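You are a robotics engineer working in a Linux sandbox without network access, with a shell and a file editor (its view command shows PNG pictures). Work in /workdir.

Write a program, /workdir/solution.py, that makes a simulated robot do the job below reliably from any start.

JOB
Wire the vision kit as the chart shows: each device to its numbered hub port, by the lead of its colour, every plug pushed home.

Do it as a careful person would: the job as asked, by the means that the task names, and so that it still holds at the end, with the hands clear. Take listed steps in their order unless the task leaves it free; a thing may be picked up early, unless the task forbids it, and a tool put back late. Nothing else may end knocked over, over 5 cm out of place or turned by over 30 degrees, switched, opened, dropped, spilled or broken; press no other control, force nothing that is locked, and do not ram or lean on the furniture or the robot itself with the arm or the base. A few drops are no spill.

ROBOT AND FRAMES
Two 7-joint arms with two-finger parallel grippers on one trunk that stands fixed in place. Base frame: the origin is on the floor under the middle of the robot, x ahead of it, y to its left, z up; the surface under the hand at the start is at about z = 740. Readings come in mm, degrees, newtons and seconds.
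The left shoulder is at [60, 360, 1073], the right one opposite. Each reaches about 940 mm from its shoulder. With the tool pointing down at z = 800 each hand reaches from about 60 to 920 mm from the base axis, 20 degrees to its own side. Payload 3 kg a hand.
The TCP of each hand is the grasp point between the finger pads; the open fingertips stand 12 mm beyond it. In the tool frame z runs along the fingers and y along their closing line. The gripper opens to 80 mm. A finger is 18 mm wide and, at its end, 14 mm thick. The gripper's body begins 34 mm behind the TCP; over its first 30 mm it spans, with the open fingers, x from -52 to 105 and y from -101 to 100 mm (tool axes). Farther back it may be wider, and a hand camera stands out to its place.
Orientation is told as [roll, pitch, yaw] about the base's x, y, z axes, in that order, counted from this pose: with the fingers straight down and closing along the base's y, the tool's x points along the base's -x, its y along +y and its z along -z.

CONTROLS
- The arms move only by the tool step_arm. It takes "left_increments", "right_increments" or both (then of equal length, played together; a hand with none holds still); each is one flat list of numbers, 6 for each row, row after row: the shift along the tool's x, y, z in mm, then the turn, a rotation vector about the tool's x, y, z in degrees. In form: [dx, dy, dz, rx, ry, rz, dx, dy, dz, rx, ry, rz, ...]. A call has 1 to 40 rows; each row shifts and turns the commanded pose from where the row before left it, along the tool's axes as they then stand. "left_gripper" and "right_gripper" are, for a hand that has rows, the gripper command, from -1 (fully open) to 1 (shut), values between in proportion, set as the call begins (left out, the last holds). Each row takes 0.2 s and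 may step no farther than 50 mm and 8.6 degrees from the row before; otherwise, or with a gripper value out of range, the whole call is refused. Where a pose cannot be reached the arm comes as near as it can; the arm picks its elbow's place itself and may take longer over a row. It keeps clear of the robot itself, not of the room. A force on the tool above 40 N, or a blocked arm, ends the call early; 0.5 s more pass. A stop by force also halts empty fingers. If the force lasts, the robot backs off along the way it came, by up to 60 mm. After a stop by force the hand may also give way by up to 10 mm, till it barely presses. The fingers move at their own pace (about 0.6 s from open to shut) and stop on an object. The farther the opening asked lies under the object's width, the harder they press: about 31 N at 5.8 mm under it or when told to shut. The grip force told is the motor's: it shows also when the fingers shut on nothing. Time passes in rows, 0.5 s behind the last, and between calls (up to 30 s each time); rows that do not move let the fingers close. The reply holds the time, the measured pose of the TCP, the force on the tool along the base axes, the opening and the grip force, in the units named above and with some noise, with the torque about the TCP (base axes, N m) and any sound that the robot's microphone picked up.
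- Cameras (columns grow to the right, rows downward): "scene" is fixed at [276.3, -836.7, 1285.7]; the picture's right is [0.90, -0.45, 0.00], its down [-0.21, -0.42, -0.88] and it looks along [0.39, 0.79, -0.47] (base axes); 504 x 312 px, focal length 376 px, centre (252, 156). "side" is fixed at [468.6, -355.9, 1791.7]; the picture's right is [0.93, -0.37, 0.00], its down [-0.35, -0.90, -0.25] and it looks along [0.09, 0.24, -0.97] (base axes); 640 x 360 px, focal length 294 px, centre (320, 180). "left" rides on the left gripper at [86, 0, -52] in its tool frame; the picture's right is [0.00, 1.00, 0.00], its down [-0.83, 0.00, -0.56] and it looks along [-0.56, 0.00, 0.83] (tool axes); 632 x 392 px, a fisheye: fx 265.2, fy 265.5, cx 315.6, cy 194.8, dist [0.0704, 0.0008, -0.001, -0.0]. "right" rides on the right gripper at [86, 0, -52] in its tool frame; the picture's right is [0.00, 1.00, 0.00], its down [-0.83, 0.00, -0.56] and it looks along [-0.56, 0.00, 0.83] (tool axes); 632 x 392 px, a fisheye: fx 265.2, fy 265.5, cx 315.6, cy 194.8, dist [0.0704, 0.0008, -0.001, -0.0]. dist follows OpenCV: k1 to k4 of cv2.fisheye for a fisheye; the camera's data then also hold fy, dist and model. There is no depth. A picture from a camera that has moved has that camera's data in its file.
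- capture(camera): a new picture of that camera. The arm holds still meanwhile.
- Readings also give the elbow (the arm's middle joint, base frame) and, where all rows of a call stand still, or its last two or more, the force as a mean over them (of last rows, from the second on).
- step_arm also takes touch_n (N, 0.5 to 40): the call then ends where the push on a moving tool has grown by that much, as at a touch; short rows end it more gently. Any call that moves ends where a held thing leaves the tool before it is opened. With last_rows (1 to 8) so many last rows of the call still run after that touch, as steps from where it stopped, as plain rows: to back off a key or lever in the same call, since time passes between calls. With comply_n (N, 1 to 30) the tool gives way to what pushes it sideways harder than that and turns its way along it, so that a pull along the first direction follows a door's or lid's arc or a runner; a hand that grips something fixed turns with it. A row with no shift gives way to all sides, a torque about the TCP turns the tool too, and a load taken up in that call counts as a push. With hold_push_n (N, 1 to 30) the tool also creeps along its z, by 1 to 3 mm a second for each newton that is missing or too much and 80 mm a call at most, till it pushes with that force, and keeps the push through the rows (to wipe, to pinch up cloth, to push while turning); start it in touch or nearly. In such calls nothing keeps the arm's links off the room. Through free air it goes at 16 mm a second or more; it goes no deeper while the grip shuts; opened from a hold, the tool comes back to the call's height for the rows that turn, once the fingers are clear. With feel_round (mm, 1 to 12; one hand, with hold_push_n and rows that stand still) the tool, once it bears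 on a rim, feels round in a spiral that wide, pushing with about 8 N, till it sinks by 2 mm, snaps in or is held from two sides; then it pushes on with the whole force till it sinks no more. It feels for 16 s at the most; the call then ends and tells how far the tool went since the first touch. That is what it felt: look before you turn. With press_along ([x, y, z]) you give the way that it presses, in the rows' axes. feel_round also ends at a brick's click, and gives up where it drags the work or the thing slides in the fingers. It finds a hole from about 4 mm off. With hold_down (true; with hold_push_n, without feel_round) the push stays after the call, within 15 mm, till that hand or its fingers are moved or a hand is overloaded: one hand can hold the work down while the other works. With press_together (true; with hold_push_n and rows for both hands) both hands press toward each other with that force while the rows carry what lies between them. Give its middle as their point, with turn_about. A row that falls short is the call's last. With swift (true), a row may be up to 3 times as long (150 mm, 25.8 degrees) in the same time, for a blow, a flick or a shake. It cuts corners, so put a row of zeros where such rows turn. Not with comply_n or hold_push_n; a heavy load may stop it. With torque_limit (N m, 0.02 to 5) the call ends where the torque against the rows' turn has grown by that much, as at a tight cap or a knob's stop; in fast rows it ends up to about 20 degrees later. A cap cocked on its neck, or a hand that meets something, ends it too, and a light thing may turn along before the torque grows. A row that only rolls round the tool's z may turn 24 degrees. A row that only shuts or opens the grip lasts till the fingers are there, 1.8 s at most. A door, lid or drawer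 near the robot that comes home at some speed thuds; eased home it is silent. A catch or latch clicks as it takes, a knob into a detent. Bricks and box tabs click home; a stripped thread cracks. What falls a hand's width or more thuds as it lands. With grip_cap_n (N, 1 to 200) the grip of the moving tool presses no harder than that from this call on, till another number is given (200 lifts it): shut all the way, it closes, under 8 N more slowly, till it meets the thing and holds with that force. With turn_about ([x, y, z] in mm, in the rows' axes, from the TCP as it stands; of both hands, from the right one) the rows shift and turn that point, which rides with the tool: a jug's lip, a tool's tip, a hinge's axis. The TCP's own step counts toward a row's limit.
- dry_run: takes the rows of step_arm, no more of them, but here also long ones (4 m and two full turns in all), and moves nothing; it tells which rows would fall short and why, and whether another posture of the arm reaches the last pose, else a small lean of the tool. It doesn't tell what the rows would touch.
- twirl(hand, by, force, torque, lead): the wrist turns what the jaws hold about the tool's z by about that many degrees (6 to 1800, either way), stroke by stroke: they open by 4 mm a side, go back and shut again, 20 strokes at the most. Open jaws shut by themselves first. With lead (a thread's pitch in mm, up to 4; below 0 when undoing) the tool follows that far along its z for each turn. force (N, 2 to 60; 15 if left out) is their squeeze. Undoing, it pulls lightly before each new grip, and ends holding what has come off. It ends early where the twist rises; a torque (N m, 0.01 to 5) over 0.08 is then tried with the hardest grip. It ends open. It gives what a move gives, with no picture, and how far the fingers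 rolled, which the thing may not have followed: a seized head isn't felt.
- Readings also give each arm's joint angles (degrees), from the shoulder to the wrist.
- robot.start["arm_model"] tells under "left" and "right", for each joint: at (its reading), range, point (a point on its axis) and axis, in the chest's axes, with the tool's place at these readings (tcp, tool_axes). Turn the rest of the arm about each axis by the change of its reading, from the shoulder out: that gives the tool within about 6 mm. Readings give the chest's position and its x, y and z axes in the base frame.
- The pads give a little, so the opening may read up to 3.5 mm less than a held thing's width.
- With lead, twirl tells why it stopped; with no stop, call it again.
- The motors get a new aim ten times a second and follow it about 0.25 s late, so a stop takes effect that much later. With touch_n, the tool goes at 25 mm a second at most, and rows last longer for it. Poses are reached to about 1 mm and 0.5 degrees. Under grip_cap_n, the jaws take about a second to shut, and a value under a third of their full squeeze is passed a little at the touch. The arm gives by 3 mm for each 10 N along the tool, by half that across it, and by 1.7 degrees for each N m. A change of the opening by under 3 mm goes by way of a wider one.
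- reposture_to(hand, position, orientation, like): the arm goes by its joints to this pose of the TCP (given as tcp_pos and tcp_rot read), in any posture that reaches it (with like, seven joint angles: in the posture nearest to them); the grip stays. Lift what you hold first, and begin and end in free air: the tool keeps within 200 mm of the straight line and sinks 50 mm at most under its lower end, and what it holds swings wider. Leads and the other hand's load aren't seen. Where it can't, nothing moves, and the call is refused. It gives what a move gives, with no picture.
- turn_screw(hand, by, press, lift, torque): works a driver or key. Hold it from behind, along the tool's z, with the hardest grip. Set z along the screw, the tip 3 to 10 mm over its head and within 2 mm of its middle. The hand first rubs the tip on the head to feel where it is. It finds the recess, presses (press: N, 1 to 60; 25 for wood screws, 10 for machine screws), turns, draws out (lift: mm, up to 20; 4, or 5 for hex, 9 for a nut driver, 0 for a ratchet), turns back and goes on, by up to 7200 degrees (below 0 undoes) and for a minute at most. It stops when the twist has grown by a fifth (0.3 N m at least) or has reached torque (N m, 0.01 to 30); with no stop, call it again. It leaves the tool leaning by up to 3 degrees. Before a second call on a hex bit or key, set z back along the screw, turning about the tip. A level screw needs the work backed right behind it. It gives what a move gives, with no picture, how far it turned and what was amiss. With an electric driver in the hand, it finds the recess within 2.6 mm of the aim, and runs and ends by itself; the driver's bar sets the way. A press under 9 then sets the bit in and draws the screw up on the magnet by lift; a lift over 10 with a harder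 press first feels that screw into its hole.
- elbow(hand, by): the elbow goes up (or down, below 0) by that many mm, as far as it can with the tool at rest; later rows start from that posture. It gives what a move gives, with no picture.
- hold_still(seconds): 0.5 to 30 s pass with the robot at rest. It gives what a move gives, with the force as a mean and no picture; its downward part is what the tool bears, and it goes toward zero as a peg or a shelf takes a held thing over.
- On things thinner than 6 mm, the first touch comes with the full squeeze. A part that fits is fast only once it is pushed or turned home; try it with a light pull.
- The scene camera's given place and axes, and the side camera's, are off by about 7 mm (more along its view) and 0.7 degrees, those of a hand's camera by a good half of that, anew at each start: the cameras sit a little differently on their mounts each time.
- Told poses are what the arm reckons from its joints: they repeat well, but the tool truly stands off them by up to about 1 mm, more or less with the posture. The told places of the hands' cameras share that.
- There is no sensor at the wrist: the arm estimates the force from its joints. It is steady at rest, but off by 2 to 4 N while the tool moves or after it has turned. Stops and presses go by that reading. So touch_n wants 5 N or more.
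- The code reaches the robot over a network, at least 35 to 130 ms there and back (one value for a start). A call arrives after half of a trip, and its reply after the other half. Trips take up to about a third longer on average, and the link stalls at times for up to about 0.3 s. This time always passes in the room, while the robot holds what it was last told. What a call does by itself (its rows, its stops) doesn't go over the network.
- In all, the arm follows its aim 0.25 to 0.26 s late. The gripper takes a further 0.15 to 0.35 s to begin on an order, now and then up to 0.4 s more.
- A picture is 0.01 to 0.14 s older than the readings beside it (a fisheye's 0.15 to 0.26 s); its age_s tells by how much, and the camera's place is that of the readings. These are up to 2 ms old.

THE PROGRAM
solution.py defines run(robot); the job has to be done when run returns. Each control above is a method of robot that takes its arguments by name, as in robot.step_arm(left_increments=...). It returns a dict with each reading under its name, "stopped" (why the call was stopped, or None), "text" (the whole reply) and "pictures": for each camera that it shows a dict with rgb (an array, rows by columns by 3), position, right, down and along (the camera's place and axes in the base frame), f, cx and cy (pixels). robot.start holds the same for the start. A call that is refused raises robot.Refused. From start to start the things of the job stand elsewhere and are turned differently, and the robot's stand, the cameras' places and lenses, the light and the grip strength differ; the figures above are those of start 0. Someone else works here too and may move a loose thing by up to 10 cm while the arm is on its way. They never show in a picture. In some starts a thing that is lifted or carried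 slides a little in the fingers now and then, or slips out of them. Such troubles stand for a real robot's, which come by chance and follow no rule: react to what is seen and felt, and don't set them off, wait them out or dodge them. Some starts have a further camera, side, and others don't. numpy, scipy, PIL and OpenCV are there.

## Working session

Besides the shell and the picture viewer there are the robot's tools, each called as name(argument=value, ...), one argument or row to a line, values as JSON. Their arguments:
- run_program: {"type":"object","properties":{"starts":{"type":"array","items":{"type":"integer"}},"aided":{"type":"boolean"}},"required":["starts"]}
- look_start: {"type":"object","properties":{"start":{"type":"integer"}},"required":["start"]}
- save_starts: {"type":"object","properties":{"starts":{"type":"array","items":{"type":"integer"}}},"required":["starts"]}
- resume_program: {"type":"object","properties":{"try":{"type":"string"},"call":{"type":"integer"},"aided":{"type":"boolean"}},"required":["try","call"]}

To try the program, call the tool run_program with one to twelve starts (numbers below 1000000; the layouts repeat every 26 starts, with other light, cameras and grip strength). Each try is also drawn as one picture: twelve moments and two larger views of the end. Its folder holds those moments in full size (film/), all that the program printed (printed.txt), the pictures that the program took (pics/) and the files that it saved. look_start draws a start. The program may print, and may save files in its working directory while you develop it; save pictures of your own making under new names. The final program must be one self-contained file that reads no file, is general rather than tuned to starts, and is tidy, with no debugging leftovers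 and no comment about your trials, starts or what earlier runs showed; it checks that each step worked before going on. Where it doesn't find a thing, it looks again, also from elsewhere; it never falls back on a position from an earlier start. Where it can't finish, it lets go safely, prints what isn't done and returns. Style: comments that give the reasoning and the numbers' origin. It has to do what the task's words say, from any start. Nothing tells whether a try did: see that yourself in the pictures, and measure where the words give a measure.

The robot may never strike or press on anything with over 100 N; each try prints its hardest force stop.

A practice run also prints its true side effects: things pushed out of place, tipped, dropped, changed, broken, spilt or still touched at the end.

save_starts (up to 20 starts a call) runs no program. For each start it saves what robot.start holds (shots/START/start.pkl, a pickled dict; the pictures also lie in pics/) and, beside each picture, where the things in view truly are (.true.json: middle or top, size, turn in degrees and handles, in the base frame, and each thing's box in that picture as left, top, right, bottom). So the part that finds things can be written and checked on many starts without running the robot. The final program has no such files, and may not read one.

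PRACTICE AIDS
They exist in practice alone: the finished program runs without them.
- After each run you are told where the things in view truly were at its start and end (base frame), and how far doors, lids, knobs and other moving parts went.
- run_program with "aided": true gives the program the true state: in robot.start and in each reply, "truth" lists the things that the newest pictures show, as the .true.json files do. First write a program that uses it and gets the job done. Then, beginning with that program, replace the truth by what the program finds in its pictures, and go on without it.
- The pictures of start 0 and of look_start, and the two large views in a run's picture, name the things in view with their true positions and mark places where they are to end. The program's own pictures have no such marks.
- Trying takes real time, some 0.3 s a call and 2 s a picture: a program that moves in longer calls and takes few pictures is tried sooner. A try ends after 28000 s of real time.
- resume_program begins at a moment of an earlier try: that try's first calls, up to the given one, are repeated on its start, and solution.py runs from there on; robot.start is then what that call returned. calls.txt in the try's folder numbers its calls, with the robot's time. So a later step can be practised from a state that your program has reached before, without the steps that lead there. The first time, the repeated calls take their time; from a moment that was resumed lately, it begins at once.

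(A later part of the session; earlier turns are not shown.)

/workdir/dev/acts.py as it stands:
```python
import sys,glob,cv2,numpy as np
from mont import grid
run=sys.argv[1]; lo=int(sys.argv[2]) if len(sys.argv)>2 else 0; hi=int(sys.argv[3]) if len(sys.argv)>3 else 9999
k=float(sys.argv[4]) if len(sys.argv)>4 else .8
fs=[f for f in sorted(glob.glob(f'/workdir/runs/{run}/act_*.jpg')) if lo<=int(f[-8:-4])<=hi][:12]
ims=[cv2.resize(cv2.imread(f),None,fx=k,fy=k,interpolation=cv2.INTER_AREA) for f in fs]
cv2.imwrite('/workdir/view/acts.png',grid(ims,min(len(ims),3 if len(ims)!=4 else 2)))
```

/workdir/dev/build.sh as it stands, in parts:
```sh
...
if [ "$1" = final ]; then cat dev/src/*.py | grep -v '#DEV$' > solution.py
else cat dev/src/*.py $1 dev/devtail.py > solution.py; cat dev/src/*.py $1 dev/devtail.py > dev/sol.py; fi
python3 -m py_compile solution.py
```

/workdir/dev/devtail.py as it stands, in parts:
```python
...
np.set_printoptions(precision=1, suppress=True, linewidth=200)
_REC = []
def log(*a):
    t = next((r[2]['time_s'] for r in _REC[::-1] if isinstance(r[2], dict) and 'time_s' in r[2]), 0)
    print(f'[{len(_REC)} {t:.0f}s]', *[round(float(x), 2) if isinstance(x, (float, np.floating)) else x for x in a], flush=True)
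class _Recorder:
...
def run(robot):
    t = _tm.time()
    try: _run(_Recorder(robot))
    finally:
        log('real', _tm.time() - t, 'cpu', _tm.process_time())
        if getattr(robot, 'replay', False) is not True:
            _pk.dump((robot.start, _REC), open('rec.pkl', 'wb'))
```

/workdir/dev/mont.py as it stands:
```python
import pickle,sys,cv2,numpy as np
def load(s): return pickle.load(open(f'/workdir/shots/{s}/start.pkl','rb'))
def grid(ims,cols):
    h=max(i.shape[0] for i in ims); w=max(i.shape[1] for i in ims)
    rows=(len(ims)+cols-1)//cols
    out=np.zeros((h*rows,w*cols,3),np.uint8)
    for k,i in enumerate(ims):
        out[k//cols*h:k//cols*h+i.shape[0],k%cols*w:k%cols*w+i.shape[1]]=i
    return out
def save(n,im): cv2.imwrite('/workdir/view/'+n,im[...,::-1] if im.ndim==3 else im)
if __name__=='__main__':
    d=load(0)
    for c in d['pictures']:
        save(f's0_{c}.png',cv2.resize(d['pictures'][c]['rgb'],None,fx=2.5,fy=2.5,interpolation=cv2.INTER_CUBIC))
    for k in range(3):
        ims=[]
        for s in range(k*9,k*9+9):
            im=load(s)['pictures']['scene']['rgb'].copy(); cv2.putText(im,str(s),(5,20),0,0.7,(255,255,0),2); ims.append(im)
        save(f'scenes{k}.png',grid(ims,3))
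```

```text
truly, at the end (base frame, mm): yellow lead middle [684.0, 162.0, 763.0]; yellow plug middle [775.0, 289.0, 785.0], turned -88.0 degrees; yellow plug middle [775.0, 35.0, 784.0], turned -90.0 degrees; red lead middle [679.0, 84.0, 764.0]; red plug middle [776.0, 205.0, 785.0], turned -90.0 degrees; red plug middle [775.0, -33.0, 784.0], turned -90.0 degrees; white lead middle [680.0, 4.0, 765.0]; white plug middle [775.0, 118.0, 785.0], turned -84.0 degrees; white plug middle [776.0, -67.0, 785.0], turned -90.0 degrees; green lead middle [692.0, -81.0, 771.0]; green plug middle [776.0, 2.0, 785.0], turned -92.0 degrees; green plug middle [776.0, -219.0, 785.0], turned -92.0 degrees; purple lead middle [636.0, -318.0, 754.0]; purple plug middle [674.0, -330.0, 747.0], turned -149.0 degrees; purple plug middle [776.0, -305.0, 785.0], turned -90.0 degrees; blue lead middle [685.0, -260.0, 764.0]
 hover 2.31 0.0 0.0
[696 1083s]     down [-0.2  0.7  0.7] [ 0.1  0.9 -1.1]
[697 1085s]     grip 12.2 27.0 [0.  0.7 0.6] [ 0.1  1.3 -0.9]
[703 1093s] order ('purple',)
[709 1099s]     purple [(0.85, -107, -276, 7, -52, 1), (1.0, -103, -524, 7, -51, 1)] [335, 40]
[709 1099s]     plans [(10.2, 'ENCODER', -524), (5.9, 'lay', -524), (7.7, 'tow', -524)]
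[709 1099s] ACT 709 purple lay right c5.9 [-105.5 -521.    15.1] yaw -51 tilt 12 open 26.0 -> [ -57.5 -386.    15. ] -1 z 25.0
[711 1104s]     hover 2.29 0.0 0.0
[713 1107s]     down [ 0.4  0.2 -0.2] [0.5 0.5 1.3]
[714 1109s]     grip 12.2 27.0 [ 0.4  0.2 -0.1] [0.8 0.7 1. ]
[720 1117s] order ('purple',)
[726 1122s]     purple [(0.86, -111, -279, 8, -50, -3), (1.0, -55, -385, 7, 0, 1)] [330, 45]
[726 1122s]     plans [(11.6, 'ENCODER', -384), (5.8, 'lay', -384), (6.7, 'tow', -384)]
[726 1122s] ACT 726 purple lay right c5.8 [ -58.5 -384.8   15. ] yaw 0 tilt 12 open 26.0 -> [-104.  -474.8   15. ] -44 z 25.0
[728 1128s]     hover 2.72 0.0 0.0
[730 1132s]     down [-0.7 -0.   0.5] [-0.3  0.8 -0.2]
[731 1133s]     grip 12.2 26.4 [-0.8 -0.4  0.4] [-0.7  1.2 -0.4]
[737 1141s] order ('purple',)
[743 1147s]     purple [(0.84, -111, -278, 7, -51, -1), (1.0, -101, -478, 7, -42, 0)] [335, 360]
[743 1147s]     plans [(5.1, 'ENCODER', -478), (5.9, 'lay', -478), (7.5, 'tow', -478), (10.3, 'tow', -278)]
[743 1147s] ACT 743 purple ENCODER right c5.1 [-106.9 -472.7   16.1] yaw -42 tilt 25 open 26.0 -> [ -38.5 -255.    54.6] 0 z 80.0
[745 1154s]     hover 2.46 0.0 0.0
[747 1158s]     down [ 0.3 -0.2  0.5] [ 1.2  0.1 -0.4]
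[748 1159s]     grip 12.2 27.1 [0.3 0.1 0.5] [ 1.1  0.  -0.4]
[754 1171s]     push [-0.3 -0.5  0.9] 12.2 [-0.5 -2.   1.2] [[7.0, 0.1, 0.6]]
[756 1174s] order ('purple',)
[763 1180s]     purple [(0.84, -116, -281, 7, -59, -2)] [55]
[763 1180s]     plans []
[763 1180s] NOPLAN purple
[763 1180s] order ('purple',)
[769 1186s]     purple [(0.85, -116, -280, 7, -59, -2), (0.83, -13, -255, 46, 0, 2), (0.83, -14, -255, 46, 0, 2)] [55]
[769 1186s]     plans []
[769 1186s] NOPLAN purple
[769 1186s] order ('purple',)
[775 1193s]     purple [(0.8, -115, -281, 7, -59, -2), (-0.43, 11, -245, 23, -4, 12)] [55]
[775 1193s]     plans []
[775 1193s] NOPLAN purple
[775 1193s] order ('purple',)
[781 1200s]     purple [(0.83, -115, -281, 7, -59, -2)] [55]
[781 1200s]     plans []
[781 1200s] NOPLAN purple
Stopped: the remaining plugs were not found or cannot be reached
Not done: purple plug in HUB 5
[782 1203s] real 1779.2 cpu 173.65

start 7: the program ran to its end; ended at 1040 s after 680 calls; force stops 0; side effects: none; picture: runs/012_start7/film.png
truly, at the start (base frame, mm): yellow lead middle [606.0, 7.0, 743.0]; yellow plug middle [697.0, 82.0, 746.0], turned -62.0 degrees; yellow plug middle [719.0, 39.0, 746.0], turned -62.0 degrees; red lead middle [506.0, 278.0, 739.0]; red plug middle [615.0, 323.0, 746.0], turned -80.0 degrees; red plug middle [623.0, 275.0, 746.0], turned -80.0 degrees; white lead middle [624.0, -125.0, 743.0]; white plug middle [708.0, -42.0, 746.0], turned -57.0 degrees; white plug middle [734.0, -82.0, 746.0], turned -57.0 degrees; green lead middle [640.0, 84.0, 743.0]; green plug middle [705.0, 170.0, 746.0], turned -31.0 degrees; green plug middle [745.0, 144.0, 746.0], turned -31.0 degrees; purple lead middle [601.0, -374.0,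 743.0]; purple plug middle [698.0, -307.0, 746.0], turned -67.0 degrees; purple plug middle [717.0, -352.0, 746.0], turned -67.0 degrees; blue lead middle [656.0, -288.0, 743.0]
truly, at the end (base frame, mm): yellow lead middle [723.0, 168.0, 772.0]; yellow plug middle [775.0, 289.0, 786.0], turned -86.0 degrees; yellow plug middle [776.0, 35.0, 785.0], turned -91.0 degrees; red lead middle [679.0, 84.0, 768.0]; red plug middle [776.0, 205.0, 785.0], turned -90.0 degrees; red plug middle [776.0, -33.0, 785.0], turned -90.0 degrees; white lead middle [671.0, 26.0, 762.0]; white plug middle [776.0, 120.0, 785.0], turned -89.0 degrees; white plug middle [776.0, -67.0, 785.0], turned -90.0 degrees; green lead middle [677.0, -103.0, 765.0]; green plug middle [776.0, 1.0, 785.0], turned -89.0 degrees; green plug middle [776.0, -220.0, 785.0], turned -90.0 degrees; purple lead middle [678.0, -212.0, 761.0]; purple plug middle [776.0, -101.0, 785.0], turned -90.0 degrees; purple plug middle [776.0, -305.0, 785.0], turned -90.0 degrees; blue lead middle [686.0, -252.0, 766.0]
(0.46, -12, 86, 45, -4, 2)] [155]
[575 884s]     plans [(10.8, 'tow', -128)]
[575 884s] ACT 575 yellow tow right c10.8 [-178.9  -89.1   13.4] yaw 44 tilt 0 open 31.5 -> [-203.8  -64.6   13.4] 59 z 25.0
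[577 892s]     hover 1.89 0.0 0.0
[579 894s]     down [0.1 0.1 0.5] [-0.2 -0.7 -0.4]
[580 896s]     grip 2.3 35.0 [ 0.2 -0.1  0.4] [-0.5 -0.5 -0.2]
[586 903s] order ('yellow', 'red')
[592 909s]     fills HUB 4 0.0 0.0
[592 909s]     yellow [(0.46, -20, 79, 50, -11, 7), (-0.18, -49, 48, 71, 33, -16), (0.96, -222, -94, 7, -128, 0), (0.34, 2, 99, 37, -31, 23), (0.41, -17, 82, 48, -9, 5)] [165]
[592 909s]     plans [(1.5, 'LIGHT A', -93)]
[592 909s] ACT 592 yellow LIGHT A left c1.5 [-216.5  -86.8   16.1] yaw -116 tilt 25 open 31.04 -> [-38.5 345.1  53.1] 0 z 80.0
[595 918s]     hover 3.27 0.0 0.0
[597 921s]     down [0.2 0.5 0.2] [-1.8  1.2  0. ]
[598 922s]     grip 12.2 34.6 [0.2 0.6 0.2] [-1.8  1.5 -0.1]
[605 940s]     push [0.9 1.5 0.6] 12.1 [1.  3.4 1.3] [[7.0, 0.5, 0.8]]
[607 943s] order ('red',)
[614 949s]     red [(1.0, -173, 375, 6, 0, 1), (1.0, -168, 327, 7, -1, 0)] [95, 100]
[614 949s]     plans [(0.0, 'HUB 3', 326), (10.0, 'CAMERA', 374)]
[614 949s] ACT 614 red HUB 3 left c0.0 [-177.   326.8   16.1] yaw -1 tilt 25 open 26.0 -> [-38.5  17.   54.6] 0 z 80.0
[616 952s]     hover 3.07 0.0 0.0
[618 956s]     down [ 0.1  0.1 -0.3] [ 0.9 -0.1  2.2]
[619 957s]     grip 12.2 35.0 [ 0.1  0.1 -0.4] [0.9 0.1 1.7]
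[625 970s]     push [ 0.6  1.  -0.2] 12.1 [ 0.   0.4 -1.1] [[6.4, -0.1, 0.6]]
[627 972s] order ('red',)
[634 980s]     red [(0.96, -162, 295, 6, 87, 1), (0.43, -11, 13, 45, 2, 1), (0.4, -11, 13, 45, 1, 0), (0.42, -11, 13, 45, 3, 1), (0.56, -22, 13, 45, 163, -2)] [220]
[640 986s]     fills INFEED 0.0 0.0
[640 986s]     red [(0.6, -11, 14, 45, 7, 3), (0.96, -162, 296, 6, 88, 1), (0.61, -12, 15, 46, 2, 1), (0.19, -14, 13, 45, -74, -29)] [355]
[640 986s]     plans [(0.6, 'CAMERA', 296)]
[640 986s] ACT 640 red CAMERA left c0.6 [-161.9  285.6   16.2] yaw 76 tilt 28 open 31.04 -> [-40.5 255.   54.7] 0 z 80.0
[642 991s]     hover 2.8 0.0 0.0
[644 994s]     down [ 0.3 -0.1 -0.2] [-1.5 -1.2  2.9]
[645 996s]     grip 12.1 34.6 [ 0.3 -0.1 -0.1] [-1.6 -1.4  2.2]
[651 1007s]     push [-2.2  0.7  0.3] 12.0 [-4.9 -2.5 -2.6] [[6.8, -0.2, 0.5]]
[660 1016s]     fills INFEED 0.0 0.24
[666 1021s]     fills HUB 4 0.0 0.29
[666 1021s]     fills INFEED 0.0 0.19
[673 1030s]     fills HUB 4 0.0 0.29
All twelve plugs are home as the chart shows.
[680 1040s] real 1527.79 cpu 144.6

start 8: the program ran to its end; ended at 1219 s after 799 calls; force stops 0; side effects: none; picture: runs/012_start8/film.png
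truly, at the start (base frame, mm): yellow lead middle [649.0, -5.0, 743.0]; yellow plug middle [720.0, 89.0, 746.0], turned -49.0 degrees; yellow plug middle [751.0, 53.0, 746.0], turned -49.0 degrees; red lead middle [591.0, 283.0, 743.0]; red plug middle [683.0, 357.0, 746.0], turned -63.0 degrees; red plug middle [705.0, 314.0, 746.0], turned -63.0 degrees; white lead middle [610.0, -164.0, 743.0]; white plug middle [678.0, -67.0, 746.0], turned -47.0 degrees; white plug middle [711.0, -102.0, 746.0], turned -47.0 degrees; green lead middle [653.0, 135.0, 743.0]; green plug middle [732.0, 223.0, 746.0], turned -54.0 degrees; green plug middle [761.0, 184.0, 746.0], turned -54.0 degrees; purple lead middle [631.0, -328.0, 744.0]; purple plug middle [746.0, -290.0, 746.0], turned -79.0 degrees; purple plug middle [741.0, -322.0, 746.0], turned -74.0 degrees; blue lead middle [623.0, -283.0, 744.0]
truly, at the end (base frame, mm): yellow lead middle [683.0, 160.0, 766.0]; yellow plug middle [775.0, 289.0, 785.0], turned -87.0 degrees; yellow plug middle [775.0, 35.0, 786.0], turned -90.0 degrees; red lead middle [679.0, 84.0, 768.0]; red plug middle [776.0, 205.0, 785.0], turned -90.0 degrees; red plug middle [776.0, -33.0, 785.0], turned -90.0 degrees; white lead middle [674.0, 36.0, 762.0]; white plug middle [776.0, 120.0, 785.0], turned -89.0 degrees; white plug middle [776.0, -67.0, 785.0], turned -90.0 degrees; green lead middle [676.0, -111.0, 767.0]; green plug middle [776.0, 1.0, 785.0], turned -90.0 degrees; green plug middle [776.0, -220.0, 785.0], turned -90.0 degrees; purple lead middle [712.0, -190.0, 766.0]; purple plug middle [775.0, -102.0, 785.0], turned -86.0 degrees; purple plug middle [775.0, -304.0, 785.0], turned -92.0 degrees; blue lead middle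 [686.0, -263.0, 770.0]
409), (7.8, 'lay', 367), (5.8, 'lay', 409), (8.2, 'tow', 409)]
[698 1065s] ACT 698 red lay left c5.8 [-118.9  405.5   15. ] yaw 82 tilt 12 open 31.04 -> [-100.5  480.3   15. ] 67 z 25.0
[700 1073s]     hover 2.63 0.0 0.0
[702 1076s]     down [-0.3  0.3  0.6] [0.6 0.7 0.2]
[703 1078s]     grip 12.0 43.1 [-0.2  0.3  0.3] [0.6 1.3 1.2]
[709 1086s] order ('red',)
[715 1092s]     red [(1.0, -49, 387, 6, 40, 1), (1.0, -101, 482, 6, 56, 1)] [190, 205]
[715 1092s]     plans [(10.3, 'CAMERA', 482), (9.0, 'lay', 386), (7.0, 'lay', 482), (7.6, 'tow', 386), (8.4, 'tow', 482)]
[715 1092s] ACT 715 red lay left c7.0 [-103.1  479.1   15. ] yaw 56 tilt 12 open 26.0 -> [-162.2  554.1   15. ] 74 z 25.0
[717 1100s]     hover 2.51 0.0 0.0
[719 1104s]     down [0.2 0.4 0.9] [1.6 0.7 0.6]
[720 1105s]     grip 12.0 43.0 [-0.   0.6  0.5] [ 1.6  0.7 -0.2]
[726 1113s] order ('red',)
[732 1120s]     red [(1.0, -43, 389, 6, 15, 1), (1.0, -162, 558, 6, 74, 1)] [195, 205]
[732 1120s]     plans [(1.0, 'HUB 3', 389), (10.4, 'CAMERA', 558)]
[732 1120s] ACT 732 red HUB 3 left c1.0 [-51.4 387.2  16.1] yaw 3 tilt 25 open 31.04 -> [-38.5  17.   54.6] 0 z 80.0
[734 1123s]     hover 3.01 0.0 0.0
[736 1126s]     down [-0.   0.3  0.1] [-0.1  0.7  1.3]
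[737 1128s]     grip 12.0 43.3 [-0.  -0.   0.1] [0.3 0.7 1. ]
[743 1140s]     push [-1.6  0.1  0.3] 12.0 [-0.3  0.6  3.9] [[6.9, 0.0, 0.8]]
[745 1143s] order ('red',)
[752 1152s]     red [(-0.09, 17, -63, 14, 19, 17), (0.96, -157, 294, 7, 84, -1), (0.39, -15, 14, 45, -6, 1), (0.04, 66, -101, 6, 27, 0), (0.11, -12, -3, 39, 180, -11), (-0.0, -13, 17, 45, 13, 0)] [340]
[758 1158s]     fills INFEED 0.0 0.0
[758 1158s]     red [(0.08, -14, 15, 45, -172, -2), (0.96, -157, 295, 6, 86, 2), (-0.16, -8, 11, 42, -155, -13), (0.53, -12, 15, 45, 4, 3), (-0.14, 0, 3, 37, -79, -30), (0.23, -19, 23, 51, 77, 34), (-0.14, -7, 9, 41, -152, -15)] [360]
[758 1158s]     plans [(2.5, 'CAMERA', 294)]
[758 1158s] ACT 758 red CAMERA left c2.5 [-157.7  287.5   16.2] yaw 50 tilt 28 open 41.12 -> [-40.5 255.   54.7] 0 z 80.0
[760 1163s]     hover 3.52 0.0 0.0
[762 1166s]     down [0.1 0.4 0.4] [-0.9  1.2 -1. ]
[763 1168s]     grip 12.0 42.9 [-0.  -0.4 -0.1] [-0.8  1.3 -0.8]
[769 1179s]     push [ 1.7 -0.   0.4] 12.0 [-1.4  1.  -2.1] [[6.4, 0.1, 0.4]]
[778 1188s]     fills INFEED 0.0 0.24
[784 1193s]     fills INFEED 0.0 0.19
[784 1193s]     fills HUB 4 0.0 0.29
[792 1209s]     fills HUB 4 0.0 0.25
All twelve plugs are home as the chart shows.
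[799 1219s] real 1750.49 cpu 164.16

start 9: the program ran to its end; ended at 747 s after 481 calls; force stops 0; side effects: none; picture: runs/012_start9/film.png
truly, at the start (base frame, mm): yellow lead middle [606.0, 86.0, 743.0]; yellow plug middle [693.0, 165.0, 746.0], turned -60.0 degrees; yellow plug middle [717.0, 123.0, 746.0], turned -60.0 degrees; red lead middle [477.0, 340.0, 731.0]; red plug middle [583.0, 389.0, 747.0], turned -77.0 degrees; red plug middle [593.0, 342.0, 747.0], turned -77.0 degrees; white lead middle [621.0, -31.0, 743.0]; white plug middle [702.0, 55.0, 746.0], turned -55.0 degrees; white plug middle [729.0, 16.0, 746.0], turned -55.0 degrees; green lead middle [648.0, 174.0, 743.0]; green plug middle [730.0, 257.0, 746.0], turned -52.0 degrees; green plug middle [759.0, 219.0, 746.0], turned -52.0 degrees; purple lead middle [649.0, -328.0, 743.0]; purple plug middle [723.0, -237.0, 746.0], turned -51.0 degrees; purple plug middle [753.0, -274.0, 746.0], turned -51.0 degrees; blue lead middle [602.0, -141.0, 743.0]
truly, at the end (base frame, mm): yellow lead middle [683.0, 260.0, 765.0]; yellow plug middle [775.0, 389.0, 785.0], turned -86.0 degrees; yellow plug middle [776.0, 135.0, 785.0], turned -90.0 degrees; red lead middle [679.0, 184.0, 767.0]; red plug middle [776.0, 305.0, 785.0], turned -90.0 degrees; red plug middle [776.0, 67.0, 785.0], turned -90.0 degrees; white lead middle [672.0, 130.0, 763.0]; white plug middle [776.0, 220.0, 785.0], turned -90.0 degrees; white plug middle [776.0, 33.0, 785.0], turned -90.0 degrees; green lead middle [677.0, -9.0, 766.0]; green plug middle [776.0, 101.0, 785.0], turned -90.0 degrees; green plug middle [776.0, -120.0, 785.0], turned -90.0 degrees; purple lead middle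 [678.0, -119.0, 762.0]; purple plug middle [776.0, -1.0, 785.0], turned -89.0 degrees; purple plug middle [776.0, -205.0, 785.0], turned -89.0 degrees; blue lead middle [686.0, -154.0, 766.0]
 170.   54.6] 0 z 80.0
[363 569s]     hover 2.95 0.0 0.0
[365 572s]     down [ 0.3 -1.1  0.3] [ 3.  -1.2 -1.9]
[366 574s]     grip 12.2 20.3 [ 0.5 -0.9 -0.1] [ 2.2 -1.7 -1.9]
[372 587s]     push [-1.8 -0.2  1.5] 12.2 [ 1.9 -2.4 -0.7] [[8.9, -0.6, 2.4]]
[374 590s] order ('white', 'red')
[382 599s]     white [(0.77, -129, -105, 6, -78, 1)] [230]
[382 599s]     plans [(8.7, 'tow', -104)]
[382 599s] ACT 382 white tow right c8.7 [-182.8   43.9   13.4] yaw -54 tilt 0 open 18.0 -> [-159.6   93.8   13.4] -64 z 25.0
[384 606s]     hover 0.46 0.0 0.0
[386 609s]     down [-0.4  0.4  0.2] [-0.7 -2.3 -0.7]
[387 611s]     grip 3.2 19.6 [-0.3  0.3  0.1] [-0.5 -2.3 -1.2]
[393 618s] order ('white', 'red')
[399 624s]     white [(0.93, -123, -51, 6, -73, 1)] [235]
[399 624s]     plans [(0.4, 'HUB 4', -51)]
[399 624s] ACT 399 white HUB 4 right c0.4 [-126.   -43.    16.1] yaw -61 tilt 25 open 31.04 -> [-38.5 -17.   54.6] 0 z 80.0
[401 629s]     hover 2.53 0.0 0.0
[403 632s]     down [ 0.1 -0.7  0.2] [ 1.9 -0.9 -1.1]
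[404 634s]     grip 12.5 20.0 [ 0.4 -0.5  0.7] [ 2.2 -2.3  1.2]
[410 644s]     push [-0.1  0.3  0.6] 12.5 [ 0.9 -2.3 -1.3] [[6.1, 0.0, 0.4]]
[412 648s] order ('red',)
[420 658s]     fills INFEED 0.0 0.0
[420 658s]     red [(1.0, -195, 293, 7, 13, 0), (1.0, -206, 339, 7, 13, 1)] [75, 65]
[420 658s]     plans [(0.0, 'HUB 3', 292), (10.0, 'CAMERA', 339)]
[420 658s] ACT 420 red HUB 3 left c0.0 [-203.2  290.7   16.1] yaw 13 tilt 25 open 26.0 -> [-38.5  17.   54.6] 0 z 80.0
[422 661s]     hover 2.85 0.0 0.0
[424 664s]     down [0.2 0.7 0.3] [-0.4  2.3 -0.5]
[425 666s]     grip 12.2 19.8 [-0.3  0.3  0.2] [ 0.9  1.1 -1.5]
[431 678s]     push [-0.5 -0.1  0.7] 12.2 [-0.3  0.8 -1.3] [[6.5, -0.2, 0.8]]
[433 681s] order ('red',)
[440 688s]     red [(0.29, -11, 15, 45, 10, 2), (-0.01, -13, 14, 45, -172, 0), (-0.11, 5, 1, 29, 91, -50), (0.96, -191, 288, 6, 94, 0)] [360]
[440 688s]     plans [(0.7, 'CAMERA', 288)]
[440 688s] ACT 440 red CAMERA left c0.7 [-189.9  277.6   16.2] yaw 82 tilt 28 open 31.04 -> [-40.5 255.   54.7] 0 z 80.0
[442 694s]     hover 3.06 0.0 0.0
[444 697s]     down [-0.   0.6  0.4] [-0.9 -1.1  0. ]
[445 698s]     grip 12.5 20.5 [-0.   0.5  0.4] [-2.  -1.4  0.1]
[451 710s]     push [-0.1 -0.2  0.2] 12.2 [ 0.4 -3.4  2.9] [[7.0, -0.1, 0.3]]
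[461 721s]     fills INFEED 0.0 0.25
[467 727s]     fills INFEED 0.0 0.19
[467 727s]     fills HUB 4 0.0 0.29
[474 737s]     fills HUB 4 0.0 0.29
All twelve plugs are home as the chart shows.
[481 747s] real 1113.17 cpu 104.1

start 10: the program ran to its end; ended at 968 s after 609 calls; force stops 0; side effects: none; picture: runs/012_start10/film.png
truly, at the start (base frame, mm): yellow lead middle [620.0, -40.0, 743.0]; yellow plug middle [687.0, 57.0, 746.0], turned -47.0 degrees; yellow plug middle [720.0, 22.0, 746.0], turned -47.0 degrees; red lead middle [551.0, 222.0, 743.0]; red plug middle [643.0, 296.0, 746.0], turned -63.0 degrees; red plug middle [665.0, 253.0, 746.0], turned -63.0 degrees; white lead middle [629.0, -153.0, 743.0]; white plug middle [689.0, -51.0, 746.0], turned -42.0 degrees; white plug middle [725.0, -83.0, 746.0], turned -42.0 degrees; green lead middle [489.0, 64.0, 736.0]; green plug middle [601.0, 99.0, 747.0], turned -84.0 degrees; green plug middle [606.0, 52.0, 746.0], turned -84.0 degrees; purple lead middle [654.0, -423.0, 743.0]; purple plug middle [709.0, -318.0, 746.0], turned -40.0 degrees; purple plug middle [746.0, -349.0, 746.0], turned -40.0 degrees; blue lead middle [675.0, -324.0, 743.0]
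truly, at the end (base frame, mm): yellow lead middle [683.0, 162.0, 764.0]; yellow plug middle [775.0, 289.0, 785.0], turned -87.0 degrees; yellow plug middle [776.0, 35.0, 785.0], turned -90.0 degrees; red lead middle [678.0, 79.0, 768.0]; red plug middle [776.0, 205.0, 785.0], turned -90.0 degrees; red plug middle [775.0, -33.0, 784.0], turned -90.0 degrees; white lead middle [673.0, 27.0, 762.0]; white plug middle [776.0, 120.0, 785.0], turned -90.0 degrees; white plug middle [775.0, -67.0, 785.0], turned -89.0 degrees; green lead middle [677.0, -111.0, 763.0]; green plug middle [776.0, 1.0, 785.0], turned -90.0 degrees; green plug middle [776.0, -220.0, 785.0], turned -91.0 degrees; purple lead middle [675.0, -193.0, 763.0]; purple plug middle [776.0, -101.0, 785.0], turned -90.0 degrees; purple plug middle [776.0, -305.0, 785.0], turned -90.0 degrees; blue lead middle [689.0, -250.0, 771.0]
 (7.5, 'lay', 0), (11.1, 'tow', 0), (11.5, 'tow', 35)]
[505 796s] ACT 505 blue lay right c7.5 [-209.8    3.5   15. ] yaw -52 tilt 12 open 26.0 -> [-147.4 -251.5   15. ] -77 z 50.0
[507 809s]     hover 2.64 0.0 0.0
[509 812s]     down [-0.6 -0.7 -0.3] [ 0.  -0.8  0.1]
[510 814s]     grip 12.2 41.2 [-0.6 -0.7 -0.2] [ 0.  -0.6  0.1]
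[516 825s] order ('blue',)
[522 832s]     fills HUB 4 0.0 0.0
[522 832s]     blue [(1.0, -144, -241, 6, -30, 0), (0.82, -100, -1, 7, 50, 0)] [360, 185]
[522 832s]     plans [(0.1, 'LIGHT B', -240)]
[522 832s] ACT 522 blue LIGHT B right c0.1 [-151.4 -236.2   16.1] yaw -30 tilt 25 open 26.0 -> [ -38.5 -345.1   53.1] 0 z 80.0
[524 836s]     hover 2.82 0.0 0.0
[526 839s]     down [ 0.   0.3 -0.7] [ 0.2  0.3 -0.5]
[527 840s]     grip 12.0 41.0 [ 0.   0.1 -0.6] [0.  0.3 0.3]
[533 854s]     push [-0.2 -0.2  0.2] 12.0 [-3.  -1.2  0.1] [[6.6, -0.6, 0.8]]
[535 857s] order ('blue',)
[543 866s]     fills HUB 4 0.0 0.19
[543 866s]     blue [(0.9, -107, -47, 6, 103, 0), (0.2, -10, -341, 44, 40, 18), (0.14, -11, -340, 45, 39, 17), (0.3, -11, -340, 45, 10, 3), (0.28, -26, -341, 42, -174, -21)] [235]
[543 866s]     plans [(12.0, 'tow', -46)]
[543 866s] ACT 543 blue tow right c12.0 [-172.3 -228.3   13.4] yaw -71 tilt 0 open 18.0 -> [-181.2 -337.9   13.4] -65 z 25.0
[545 873s]     hover 1.27 0.0 0.0
[547 876s]     down [ 0.3 -0.5 -0.6] [ 1.2 -0.9  1.1]
[548 878s]     grip 2.4 40.9 [ 0.2 -0.5 -0.6] [ 1.1 -0.7  1.2]
[554 886s] order ('blue',)
[560 893s]     fills HUB 4 0.0 0.13
[560 893s]     blue [(0.4, 11, -366, 10, -151, -33), (-0.04, -1, -365, 11, -116, -37), (0.96, -148, -241, 6, 96, 0), (0.73, -11, -340, 45, 3, 2)] [210]
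[566 900s]     blue [(0.83, -11, -340, 45, -2, 1), (0.78, -11, -340, 45, -1, 0), (0.96, -148, -241, 6, 96, 2), (0.01, 78, -370, -9, -34, -23)] [220]
[566 900s]     plans [(0.7, 'HUB 6', -241)]
[566 900s] ACT 566 blue HUB 6 right c0.7 [-147.  -249.6   16.1] yaw 84 tilt 25 open 31.04 -> [-38.5 -85.   54.6] 0 z 80.0
[568 905s]     hover 2.71 0.0 0.0
[570 908s]     down [ 0.1 -0.3  0.1] [-0.7  0.1 -1.2]
[571 910s]     grip 12.0 41.3 [-0.  -0.3  0.1] [-0.8  0.1 -1.1]
[577 924s]     push [-1.4 -0.2  0.4] 12.0 [-1.8 -0.2 -2. ] [[6.5, 0.0, 0.5]]
[593 942s]     fills HUB 4 0.0 0.29
[601 952s] REFUSED reposture_to it found no way there; nothing moved
[601 952s]     fills HUB 4 0.0 0.24
[601 952s]     fills INFEED 0.0 0.16
[608 965s]     fills INFEED 0.0 0.24
All twelve plugs are home as the chart shows.
[609 968s] real 1391.51 cpu 124.84

start 11: the program ran to its end; ended at 876 s after 588 calls; force stops 0; side effects: none; picture: runs/012_start11/film.png
truly, at the start (base frame, mm): yellow lead middle [618.0, -45.0, 744.0]; yellow plug middle [709.0, 31.0, 746.0], turned -63.0 degrees; yellow plug middle [731.0, -12.0, 746.0], turned -63.0 degrees; red lead middle [618.0, 172.0, 743.0]; red plug middle [668.0, 279.0, 746.0], turned -37.0 degrees; red plug middle [707.0, 250.0, 746.0], turned -37.0 degrees; white lead middle [662.0, -229.0, 743.0]; white plug middle [678.0, -113.0, 746.0], turned -20.0 degrees; white plug middle [723.0, -129.0, 746.0], turned -20.0 degrees; green lead middle [549.0, -56.0, 743.0]; green plug middle [576.0, 60.0, 746.0], turned -25.0 degrees; green plug middle [619.0, 39.0, 747.0], turned -24.0 degrees; purple lead middle [591.0, -451.0, 743.0]; purple plug middle [667.0, -361.0, 746.0], turned -52.0 degrees; purple plug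 middle [696.0, -399.0, 746.0], turned -52.0 degrees; blue lead middle [667.0, -333.0, 743.0]
truly, at the end (base frame, mm): yellow lead middle [705.0, 73.0, 767.0]; yellow plug middle [775.0, 239.0, 785.0], turned -86.0 degrees; yellow plug middle [770.0, -29.0, 746.0], turned -58.0 degrees; red lead middle [680.0, 35.0, 766.0]; red plug middle [776.0, 155.0, 786.0], turned -90.0 degrees; red plug middle [775.0, -83.0, 786.0], turned -90.0 degrees; white lead middle [658.0, -225.0, 743.0]; white plug middle [682.0, -113.0, 746.0], turned -23.0 degrees; white plug middle [724.0, -125.0, 746.0], turned -23.0 degrees; green lead middle [707.0, -118.0, 771.0]; green plug middle [776.0, -49.0, 785.0], turned -90.0 degrees; green plug middle [776.0, -269.0, 785.0], turned -92.0 degrees; purple lead middle [675.0, -255.0, 763.0]; purple plug middle [776.0, -151.0, 785.0], turned -90.0 degrees; purple plug middle [774.0, -355.0, 785.0], turned -89.0 degrees; blue lead middle [689.0, -301.0, 767.0]
13), (0.86, -21, 71, 7, 32, 0), (0.72, -11, 340, 45, -2, 4), (0.04, -13, 341, 44, 153, -21)] [75]
[525 782s]     plans []
[525 782s] NOPLAN yellow
[531 790s]     white [(0.96, -66, -24, 7, 66, -2), (0.96, -108, -13, 7, 67, 0)] [185, 205]
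[531 790s]     plans [(30.1, 'tow', -24)]
[531 790s] ACT 531 white tow right c30.1 [-119.7 -159.2   13.4] yaw 114 tilt 0 open 31.5 -> [-132.5 -268.5   13.4] 121 z 50.0
[533 798s]     hover -0.8 0.0 0.0
[535 802s]    ! step_arm None stopped in row 5 (right hand): the force on the tool changed by as much as was asked; the commanded pose now lies on the row's lin
[535 802s]     blocked at [0.7 0.7 3.4] [-0.8 -0.4  2.3]
[535 802s] FAILED take
[539 806s] order ('yellow', 'white')
[545 814s]     yellow [(0.03, -13, 340, 45, 159, -15), (0.14, 40, 397, 6, 15, -1), (0.75, -21, 71, 8, 33, -1), (0.31, -16, 340, 45, 175, -3), (0.17, -20, 340, 45, 139, -21)] [65]
[545 814s]     plans []
[545 814s] NOPLAN yellow
[551 822s]     white [(0.91, -66, -24, 7, 66, -2), (0.96, -108, -13, 7, 67, 0), (-0.21, -279, -105, 36, -97, -2)] [180, 175]
[551 822s]     plans []
[551 822s] NOPLAN white
[551 822s] order ('yellow', 'white')
[557 830s]     yellow [(-0.24, 44, 397, 7, -30, 0), (0.79, -21, 71, 7, 32, 0), (0.05, -15, 340, 45, 162, -13), (0.73, -11, 340, 45, -1, 2), (0.41, -20, 340, 45, 177, -2)] [75]
[557 830s]     plans []
[557 830s] NOPLAN yellow
[563 838s]     white [(0.9, -66, -24, 7, 66, -2), (0.96, -108, -13, 7, 67, 0)] [180, 175]
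[563 838s]     plans []
[563 838s] NOPLAN white
[563 838s] order ('yellow', 'white')
[569 846s]     yellow [(-0.09, -5, 348, 39, 89, -34), (0.88, -21, 72, 7, 33, -2), (0.12, -16, 338, 46, 162, -13), (0.43, -13, 338, 47, -35, 22), (0.34, -23, 340, 46, 146, -12)] [65]
[569 846s]     plans []
[569 846s] NOPLAN yellow
[575 853s]     white [(0.95, -66, -24, 7, 68, 1), (0.96, -109, -13, 7, 67, 0)] [185, 210]
[575 853s]     plans []
[575 853s] NOPLAN white
[575 853s] order ('yellow', 'white')
[581 862s]     yellow [(0.74, -21, 71, 6, 33, 0), (0.71, -11, 340, 45, -3, 2), (0.31, -15, 340, 45, 174, -3), (0.62, -11, 340, 45, -7, 4), (0.46, -27, 340, 42, -174, -17)] [75]
[581 862s]     plans []
[581 862s] NOPLAN yellow
[587 869s]     white [(0.93, -65, -24, 7, 67, 1), (0.96, -108, -13, 7, 67, 0)] [190, 175]
[587 869s]     plans []
[587 869s] NOPLAN white
Stopped: the remaining plugs were not found or cannot be reached
Not done: yellow plug in HUB 1, white plug in INFEED, white plug in HUB 4
[588 876s] real 1322.07 cpu 178.55

start 12: the program ran to its end; ended at 1056 s after 689 calls; force stops 0; side effects: none; picture: runs/012_start12/film.png
truly, at the start (base frame, mm): yellow lead middle [640.0, -143.0, 743.0]; yellow plug middle [689.0, -50.0, 746.0], turned -20.0 degrees; yellow plug middle [734.0, -67.0, 746.0], turned -20.0 degrees; red lead middle [636.0, 235.0, 743.0]; red plug middle [744.0, 284.0, 746.0], turned -77.0 degrees; red plug middle [755.0, 237.0, 746.0], turned -77.0 degrees; white lead middle [609.0, -232.0, 743.0]; white plug middle [696.0, -152.0, 746.0], turned -59.0 degrees; white plug middle [721.0, -193.0, 746.0], turned -59.0 degrees; green lead middle [685.0, -21.0, 743.0]; green plug middle [732.0, 70.0, 746.0], turned -16.0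 degrees; green plug middle [778.0, 57.0, 746.0], turned -16.0 degrees; purple lead middle [671.0, -545.0, 743.0]; purple plug middle [724.0, -440.0, 746.0], turned -39.0 degrees; purple plug middle [761.0, -470.0, 746.0], turned -39.0 degrees; blue lead middle [640.0, -410.0, 743.0]
truly, at the end (base frame, mm): yellow lead middle [729.0, 77.0, 775.0]; yellow plug middle [776.0, 189.0, 785.0], turned -87.0 degrees; yellow plug middle [775.0, -64.0, 785.0], turned -93.0 degrees; red lead middle [679.0, -15.0, 768.0]; red plug middle [776.0, 105.0, 785.0], turned -90.0 degrees; red plug middle [776.0, -133.0, 785.0], turned -90.0 degrees; white lead middle [672.0, -68.0, 762.0]; white plug middle [776.0, 20.0, 785.0], turned -90.0 degrees; white plug middle [776.0, -167.0, 785.0], turned -90.0 degrees; green lead middle [680.0, -200.0, 767.0]; green plug middle [775.0, -99.0, 786.0], turned -90.0 degrees; green plug middle [776.0, -320.0, 785.0], turned -91.0 degrees; purple lead middle [674.0, -302.0, 763.0]; purple plug middle [776.0, -201.0, 785.0], turned -90.0 degrees; purple plug middle [776.0, -405.0, 785.0], turned -90.0 degrees; blue lead middle [683.0, -359.0, 767.0]
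rip 12.3 24.4 [ 0.3 -0.1 -0.6] [-0.1 -1.5 -0.4]
[580 898s] order ('red',)
[586 903s]     red [(1.0, -34, 388, 7, 7, 1), (1.0, -102, 557, 7, 49, 0)] [190, 210]
[586 903s]     plans [(11.7, 'CAMERA', 556), (7.0, 'lay', 387), (5.6, 'lay', 556), (6.1, 'tow', 387), (7.3, 'tow', 556)]
[586 903s] ACT 586 red lay left c5.6 [-104.2  553.6   15. ] yaw 37 tilt 12 open 31.04 -> [-58.2 464.2  15. ] 10 z 25.0
[588 910s]     hover 2.99 0.0 0.0
[590 913s]     down [-0.3 -0.3 -0.4] [-0.6 -1.5  0. ]
[591 915s]     grip 12.3 24.3 [-0.4  0.  -0.3] [-0.2 -0.6  0.7]
[597 923s] order ('red',)
[603 928s]     red [(1.0, -53, 464, 7, 11, 1), (1.0, -34, 388, 7, 3, 0)] [195, 185]
[603 928s]     plans [(13.0, 'CAMERA', 464), (6.4, 'lay', 388), (6.7, 'lay', 464), (6.1, 'tow', 388), (6.6, 'tow', 464)]
[603 928s] ACT 603 red tow left c6.1 [-73.3 386.1  13.4] yaw 2 tilt 0 open 18.0 -> [-165.8  326.5   13.4] 24 z 25.0
[605 934s]     hover 2.17 0.0 0.0
[607 938s]     down [-0.5 -0.6  0.2] [-0.4 -0.4 -0.2]
[608 939s]     grip 2.9 24.7 [-0.5 -0.6  0.1] [ 0.6 -0.3  0. ]
[614 948s] order ('red',)
[620 953s]     red [(1.0, -123, 317, 6, -24, 1), (1.0, -62, 460, 6, 11, 1)] [195, 200]
[620 953s]     plans [(0.3, 'HUB 3', 316), (0.6, 'CAMERA', 459)]
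[620 953s] ACT 620 red HUB 3 right c0.3 [-130.8  320.2   16.1] yaw -24 tilt 25 open 26.0 -> [-38.5  17.   54.6] 0 z 80.0
[623 961s]     hover 2.79 0.0 0.0
[625 964s]     down [-0.2 -0.2 -0.1] [-0.5 -0.2  0.8]
[626 966s]     grip 12.2 24.6 [-0.2 -0.1  0. ] [-0.3  0.2  0.4]
[632 979s]     push [-1.1 -0.2  0.6] 12.2 [-1.1 -2.1  1.3] [[6.8, 0.3, 0.6]]
[634 982s] order ('red',)
[643 993s]     red [(0.96, -127, 217, 7, 60, -2), (-0.11, 3, -76, 4, 143, -20)] [110]
[649 999s]     fills INFEED 0.0 0.0
[649 999s]     red [(-0.18, 18, -7, 18, 19, 21), (0.13, 20, -25, -1, -141, -16), (1.0, -126, 218, 6, 63, 1), (0.36, -22, 18, 48, -161, -19)] [215]
[649 999s]     plans [(0.6, 'CAMERA', 217)]
[649 999s] ACT 649 red CAMERA left c0.6 [-130.   209.9   16.2] yaw 39 tilt 28 open 36.08 -> [-40.5 255.   54.7] 0 z 80.0
[651 1004s]     hover 3.42 0.0 0.0
[653 1008s]     down [-0.7 -0.7  0.3] [-0.2 -0.3  1.4]
[654 1009s]     grip 12.3 24.7 [-0.7 -0.6  0.5] [-0.7 -1.4  1.1]
[660 1020s]     push [2.4 0.4 0.4] 12.3 [-5.5 -0.7  0.3] [[6.4, -0.1, 0.5]]
[669 1030s]     fills INFEED 0.0 0.24
[676 1040s]     fills HUB 4 0.0 0.25
[676 1040s]     fills INFEED 0.0 0.17
[682 1046s]     fills HUB 4 0.0 0.27
All twelve plugs are home as the chart shows.
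[689 1056s] real 1520.17 cpu 143.64
```

```bash
cd /workdir/dev; python3 - <<'E'
t=open('devtail.py').read()
t=t.replace("for x in a], flush=True)","for x in a], flush=True, file=_LOG)").replace("_REC = []","_REC = []; _LOG = None")
t=t.replace("    t = _tm.time()\n","    global _LOG\n    t = _tm.time()\n    if getattr(robot, 'replay', False) is not True: _LOG = open('log.txt', 'w')\n")
open('devtail.py','w').write(t)
E
cat > brief.py <<'E'
import sys,re,os
for run in sys.argv[1:]:
    f=f'/workdir/runs/{run}/log.txt'
    if not os.path.exists(f): f=f.replace('log.','printed.')
    out=[]
    for l in open(f):
        m=re.search(r'ACT (\d+) (\w)\w+ (.*?) (left|right) c(\S+)',l)
        if m: out.append((f'{m[1]}:' if not out or len(out)%4==0 else '')+f"{m[2]}{ {'tow':'~','lay':'_'}.get(m[3]) or m[3][-1 if ' ' in m[3] else 0]}"+('x' if float(m[5])>5 and m[3].isupper() else ''))
        elif (m:=re.search(r'NOPLAN (\w)',l)): out.append(m[1]+'?')
        elif (m:=re.search(r'(FAILED \w+|LOST .*|pop|thud|passed its limit)',l)): out.append('['+m[1]+']')
    print(run,' '.join(out))
E
python3 brief.py 012_start{1..12}; python3 acts.py 012_start11 0 300 .7
```

```text
012_start1 55:pE p~ p? b6 119:p~ bB p~ p5 201:gO g2 r3 rC 285:yA y1 w~ w~ 360:w~ w_ wI w~ 449:w4
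012_start2 55:pE p~ p5 b6 133:b~ bB g_ g_ 205:g_ g_ g_ gO 283:g~ g2x yA y1 363:w~ w~ w~ w~ 439:w~ w_ w_ wI w? r_ r3 rC w? w~ w4
012_start3 55:bB b6 gO g~ 139:g2 yA y1 w~ 218:w4 w~ wI r_ 298:r~ r_ r~ r_ 366:r~ r~ r_ [FAILED take] 421:r_ r~ r_ r~ 489:r_ r~ r_ r~ 557:r_ r~ r_ r_ 625:r_ r~ r_ r_ 693:r_ r~ r_ r_ 761:r_ r~ r_ r~ 829:r3 rC p5 p~ [FAILED take] p~ [FAILED take] p~ 945:p~ [pop] [LOST LIGHT B] p~ 985:pE b~ b~ bB
012_start4 55:b6 b? gO b? 110:g2 b? r~ r? b? yA y~ y1 262:r~ r~ rC [FAILED take] 317:r_ rC r_ r_ 396:r_ r_ [pop] r_ [pop] r3 [LOST OUTFEED] b~ [pop] [LOST HUB 6] bB [LOST HUB 2] 506:b6 w~ w4 wI 585:p5 pE gO g? g? g? g?
012_start5 55:wI w4 pE p~ 140:p~ p~ p5 b6 221:b~ bB g_ g_ 293:g_ g_ g_ g_ 361:g~ g_ g_ g_ 429:g_ g_ g_ g_ 497:g_ g_ g_ g~ 565:g2 g~ [pop] g_ [LOST HUB 2] g2 [FAILED take] g2 [FAILED push] g~ g_ g2x 718:g~ [pop] [LOST HUB 2] g_ 752:g_ g_ g2 g~ 830:g~ g_ gO r~ 910:r~ r~ r_ r3 984:r~ r~ r_ rC 1057:y~ y~ [pop] y1 1112:y~ [LOST HUB 4] y~ y~
012_start6 55:bB b6 g~ g_ 130:g_ g_ g_ g~ 198:g2 gO yA y~ 278:y~ y1 wI w~ 358:w~ w4 r3 rC 437:p~ p~ p~ p_ 505:p_ p_ p_ p_ 573:p_ p_ p_ p~ 641:p_ p_ p_ p_ 709:p_ p_ pEx p? p? p? p?
012_start7 55:w4 wI pE p~ [pop] [LOST ENCODER] p~ pE 178:p~ [pop] [LOST ENCODER] pE 216:p5 b6 b~ bB 295:g~ g~ g~ g~ 363:g_ g2 gO y~ 448:y1 y~ [pop] [LOST HUB 1] 485:y~ y~ y~ y~ 554:y1 y~ yA r3 640:rC
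012_start8 55:w4 w~ w~ [pop] [LOST HUB 4] wI w4 p~ 168:pE p~ p~ p5 242:b~ b_ b6 b~ 331:bB g_ g_ g_ 403:g_ g_ g_ g_ 471:g~ gO g~ g~ 552:g2 y~ yA y~ 627:y_ y1 r~ r_ 698:r_ r_ r3 rC
012_start9 55:p5 pE bB b~ [FAILED take] b~ [FAILED take] b~ 161:b~ b6 gO g~ 243:g2 yA y1 w~ 322:w~ w_ wI w~ 399:w4 r3 rC
012_start10 56:gO g2 yA y1 142:w4 w~ wI r_ 223:r_ r_ rC r~ 294:r~ r~ r3 pE 382:p~ p~ p5 b~ 454:b~ b~ b~ b_ 522:bB b~ b6
012_start11 55:pE p~ p5 b6 134:b~ bB gO g2 216:y_ yA y? w? 268:r3 y? rC y? w? y? w? y? w? y? w~ [FAILED take] y? w? y? w? y? w? y? w~ [FAILED take] y? w? y? w? y? w? y? 475:w~ [FAILED take] y? w? y? w? y? w? y? w~ [FAILED take] y? w? y? w? y? w? y? w?
012_start12 55:w4 w~ wI p5 133:pE bB [FAILED take] b6 188:bB g? y~ y~ 253:y~ y1 y~ y~ 336:y~ yA g~ g~ 408:g_ gO g~ g2 484:r_ r_ r_ r_ 552:r_ r_ r_ r~ 620:r3 rC
```

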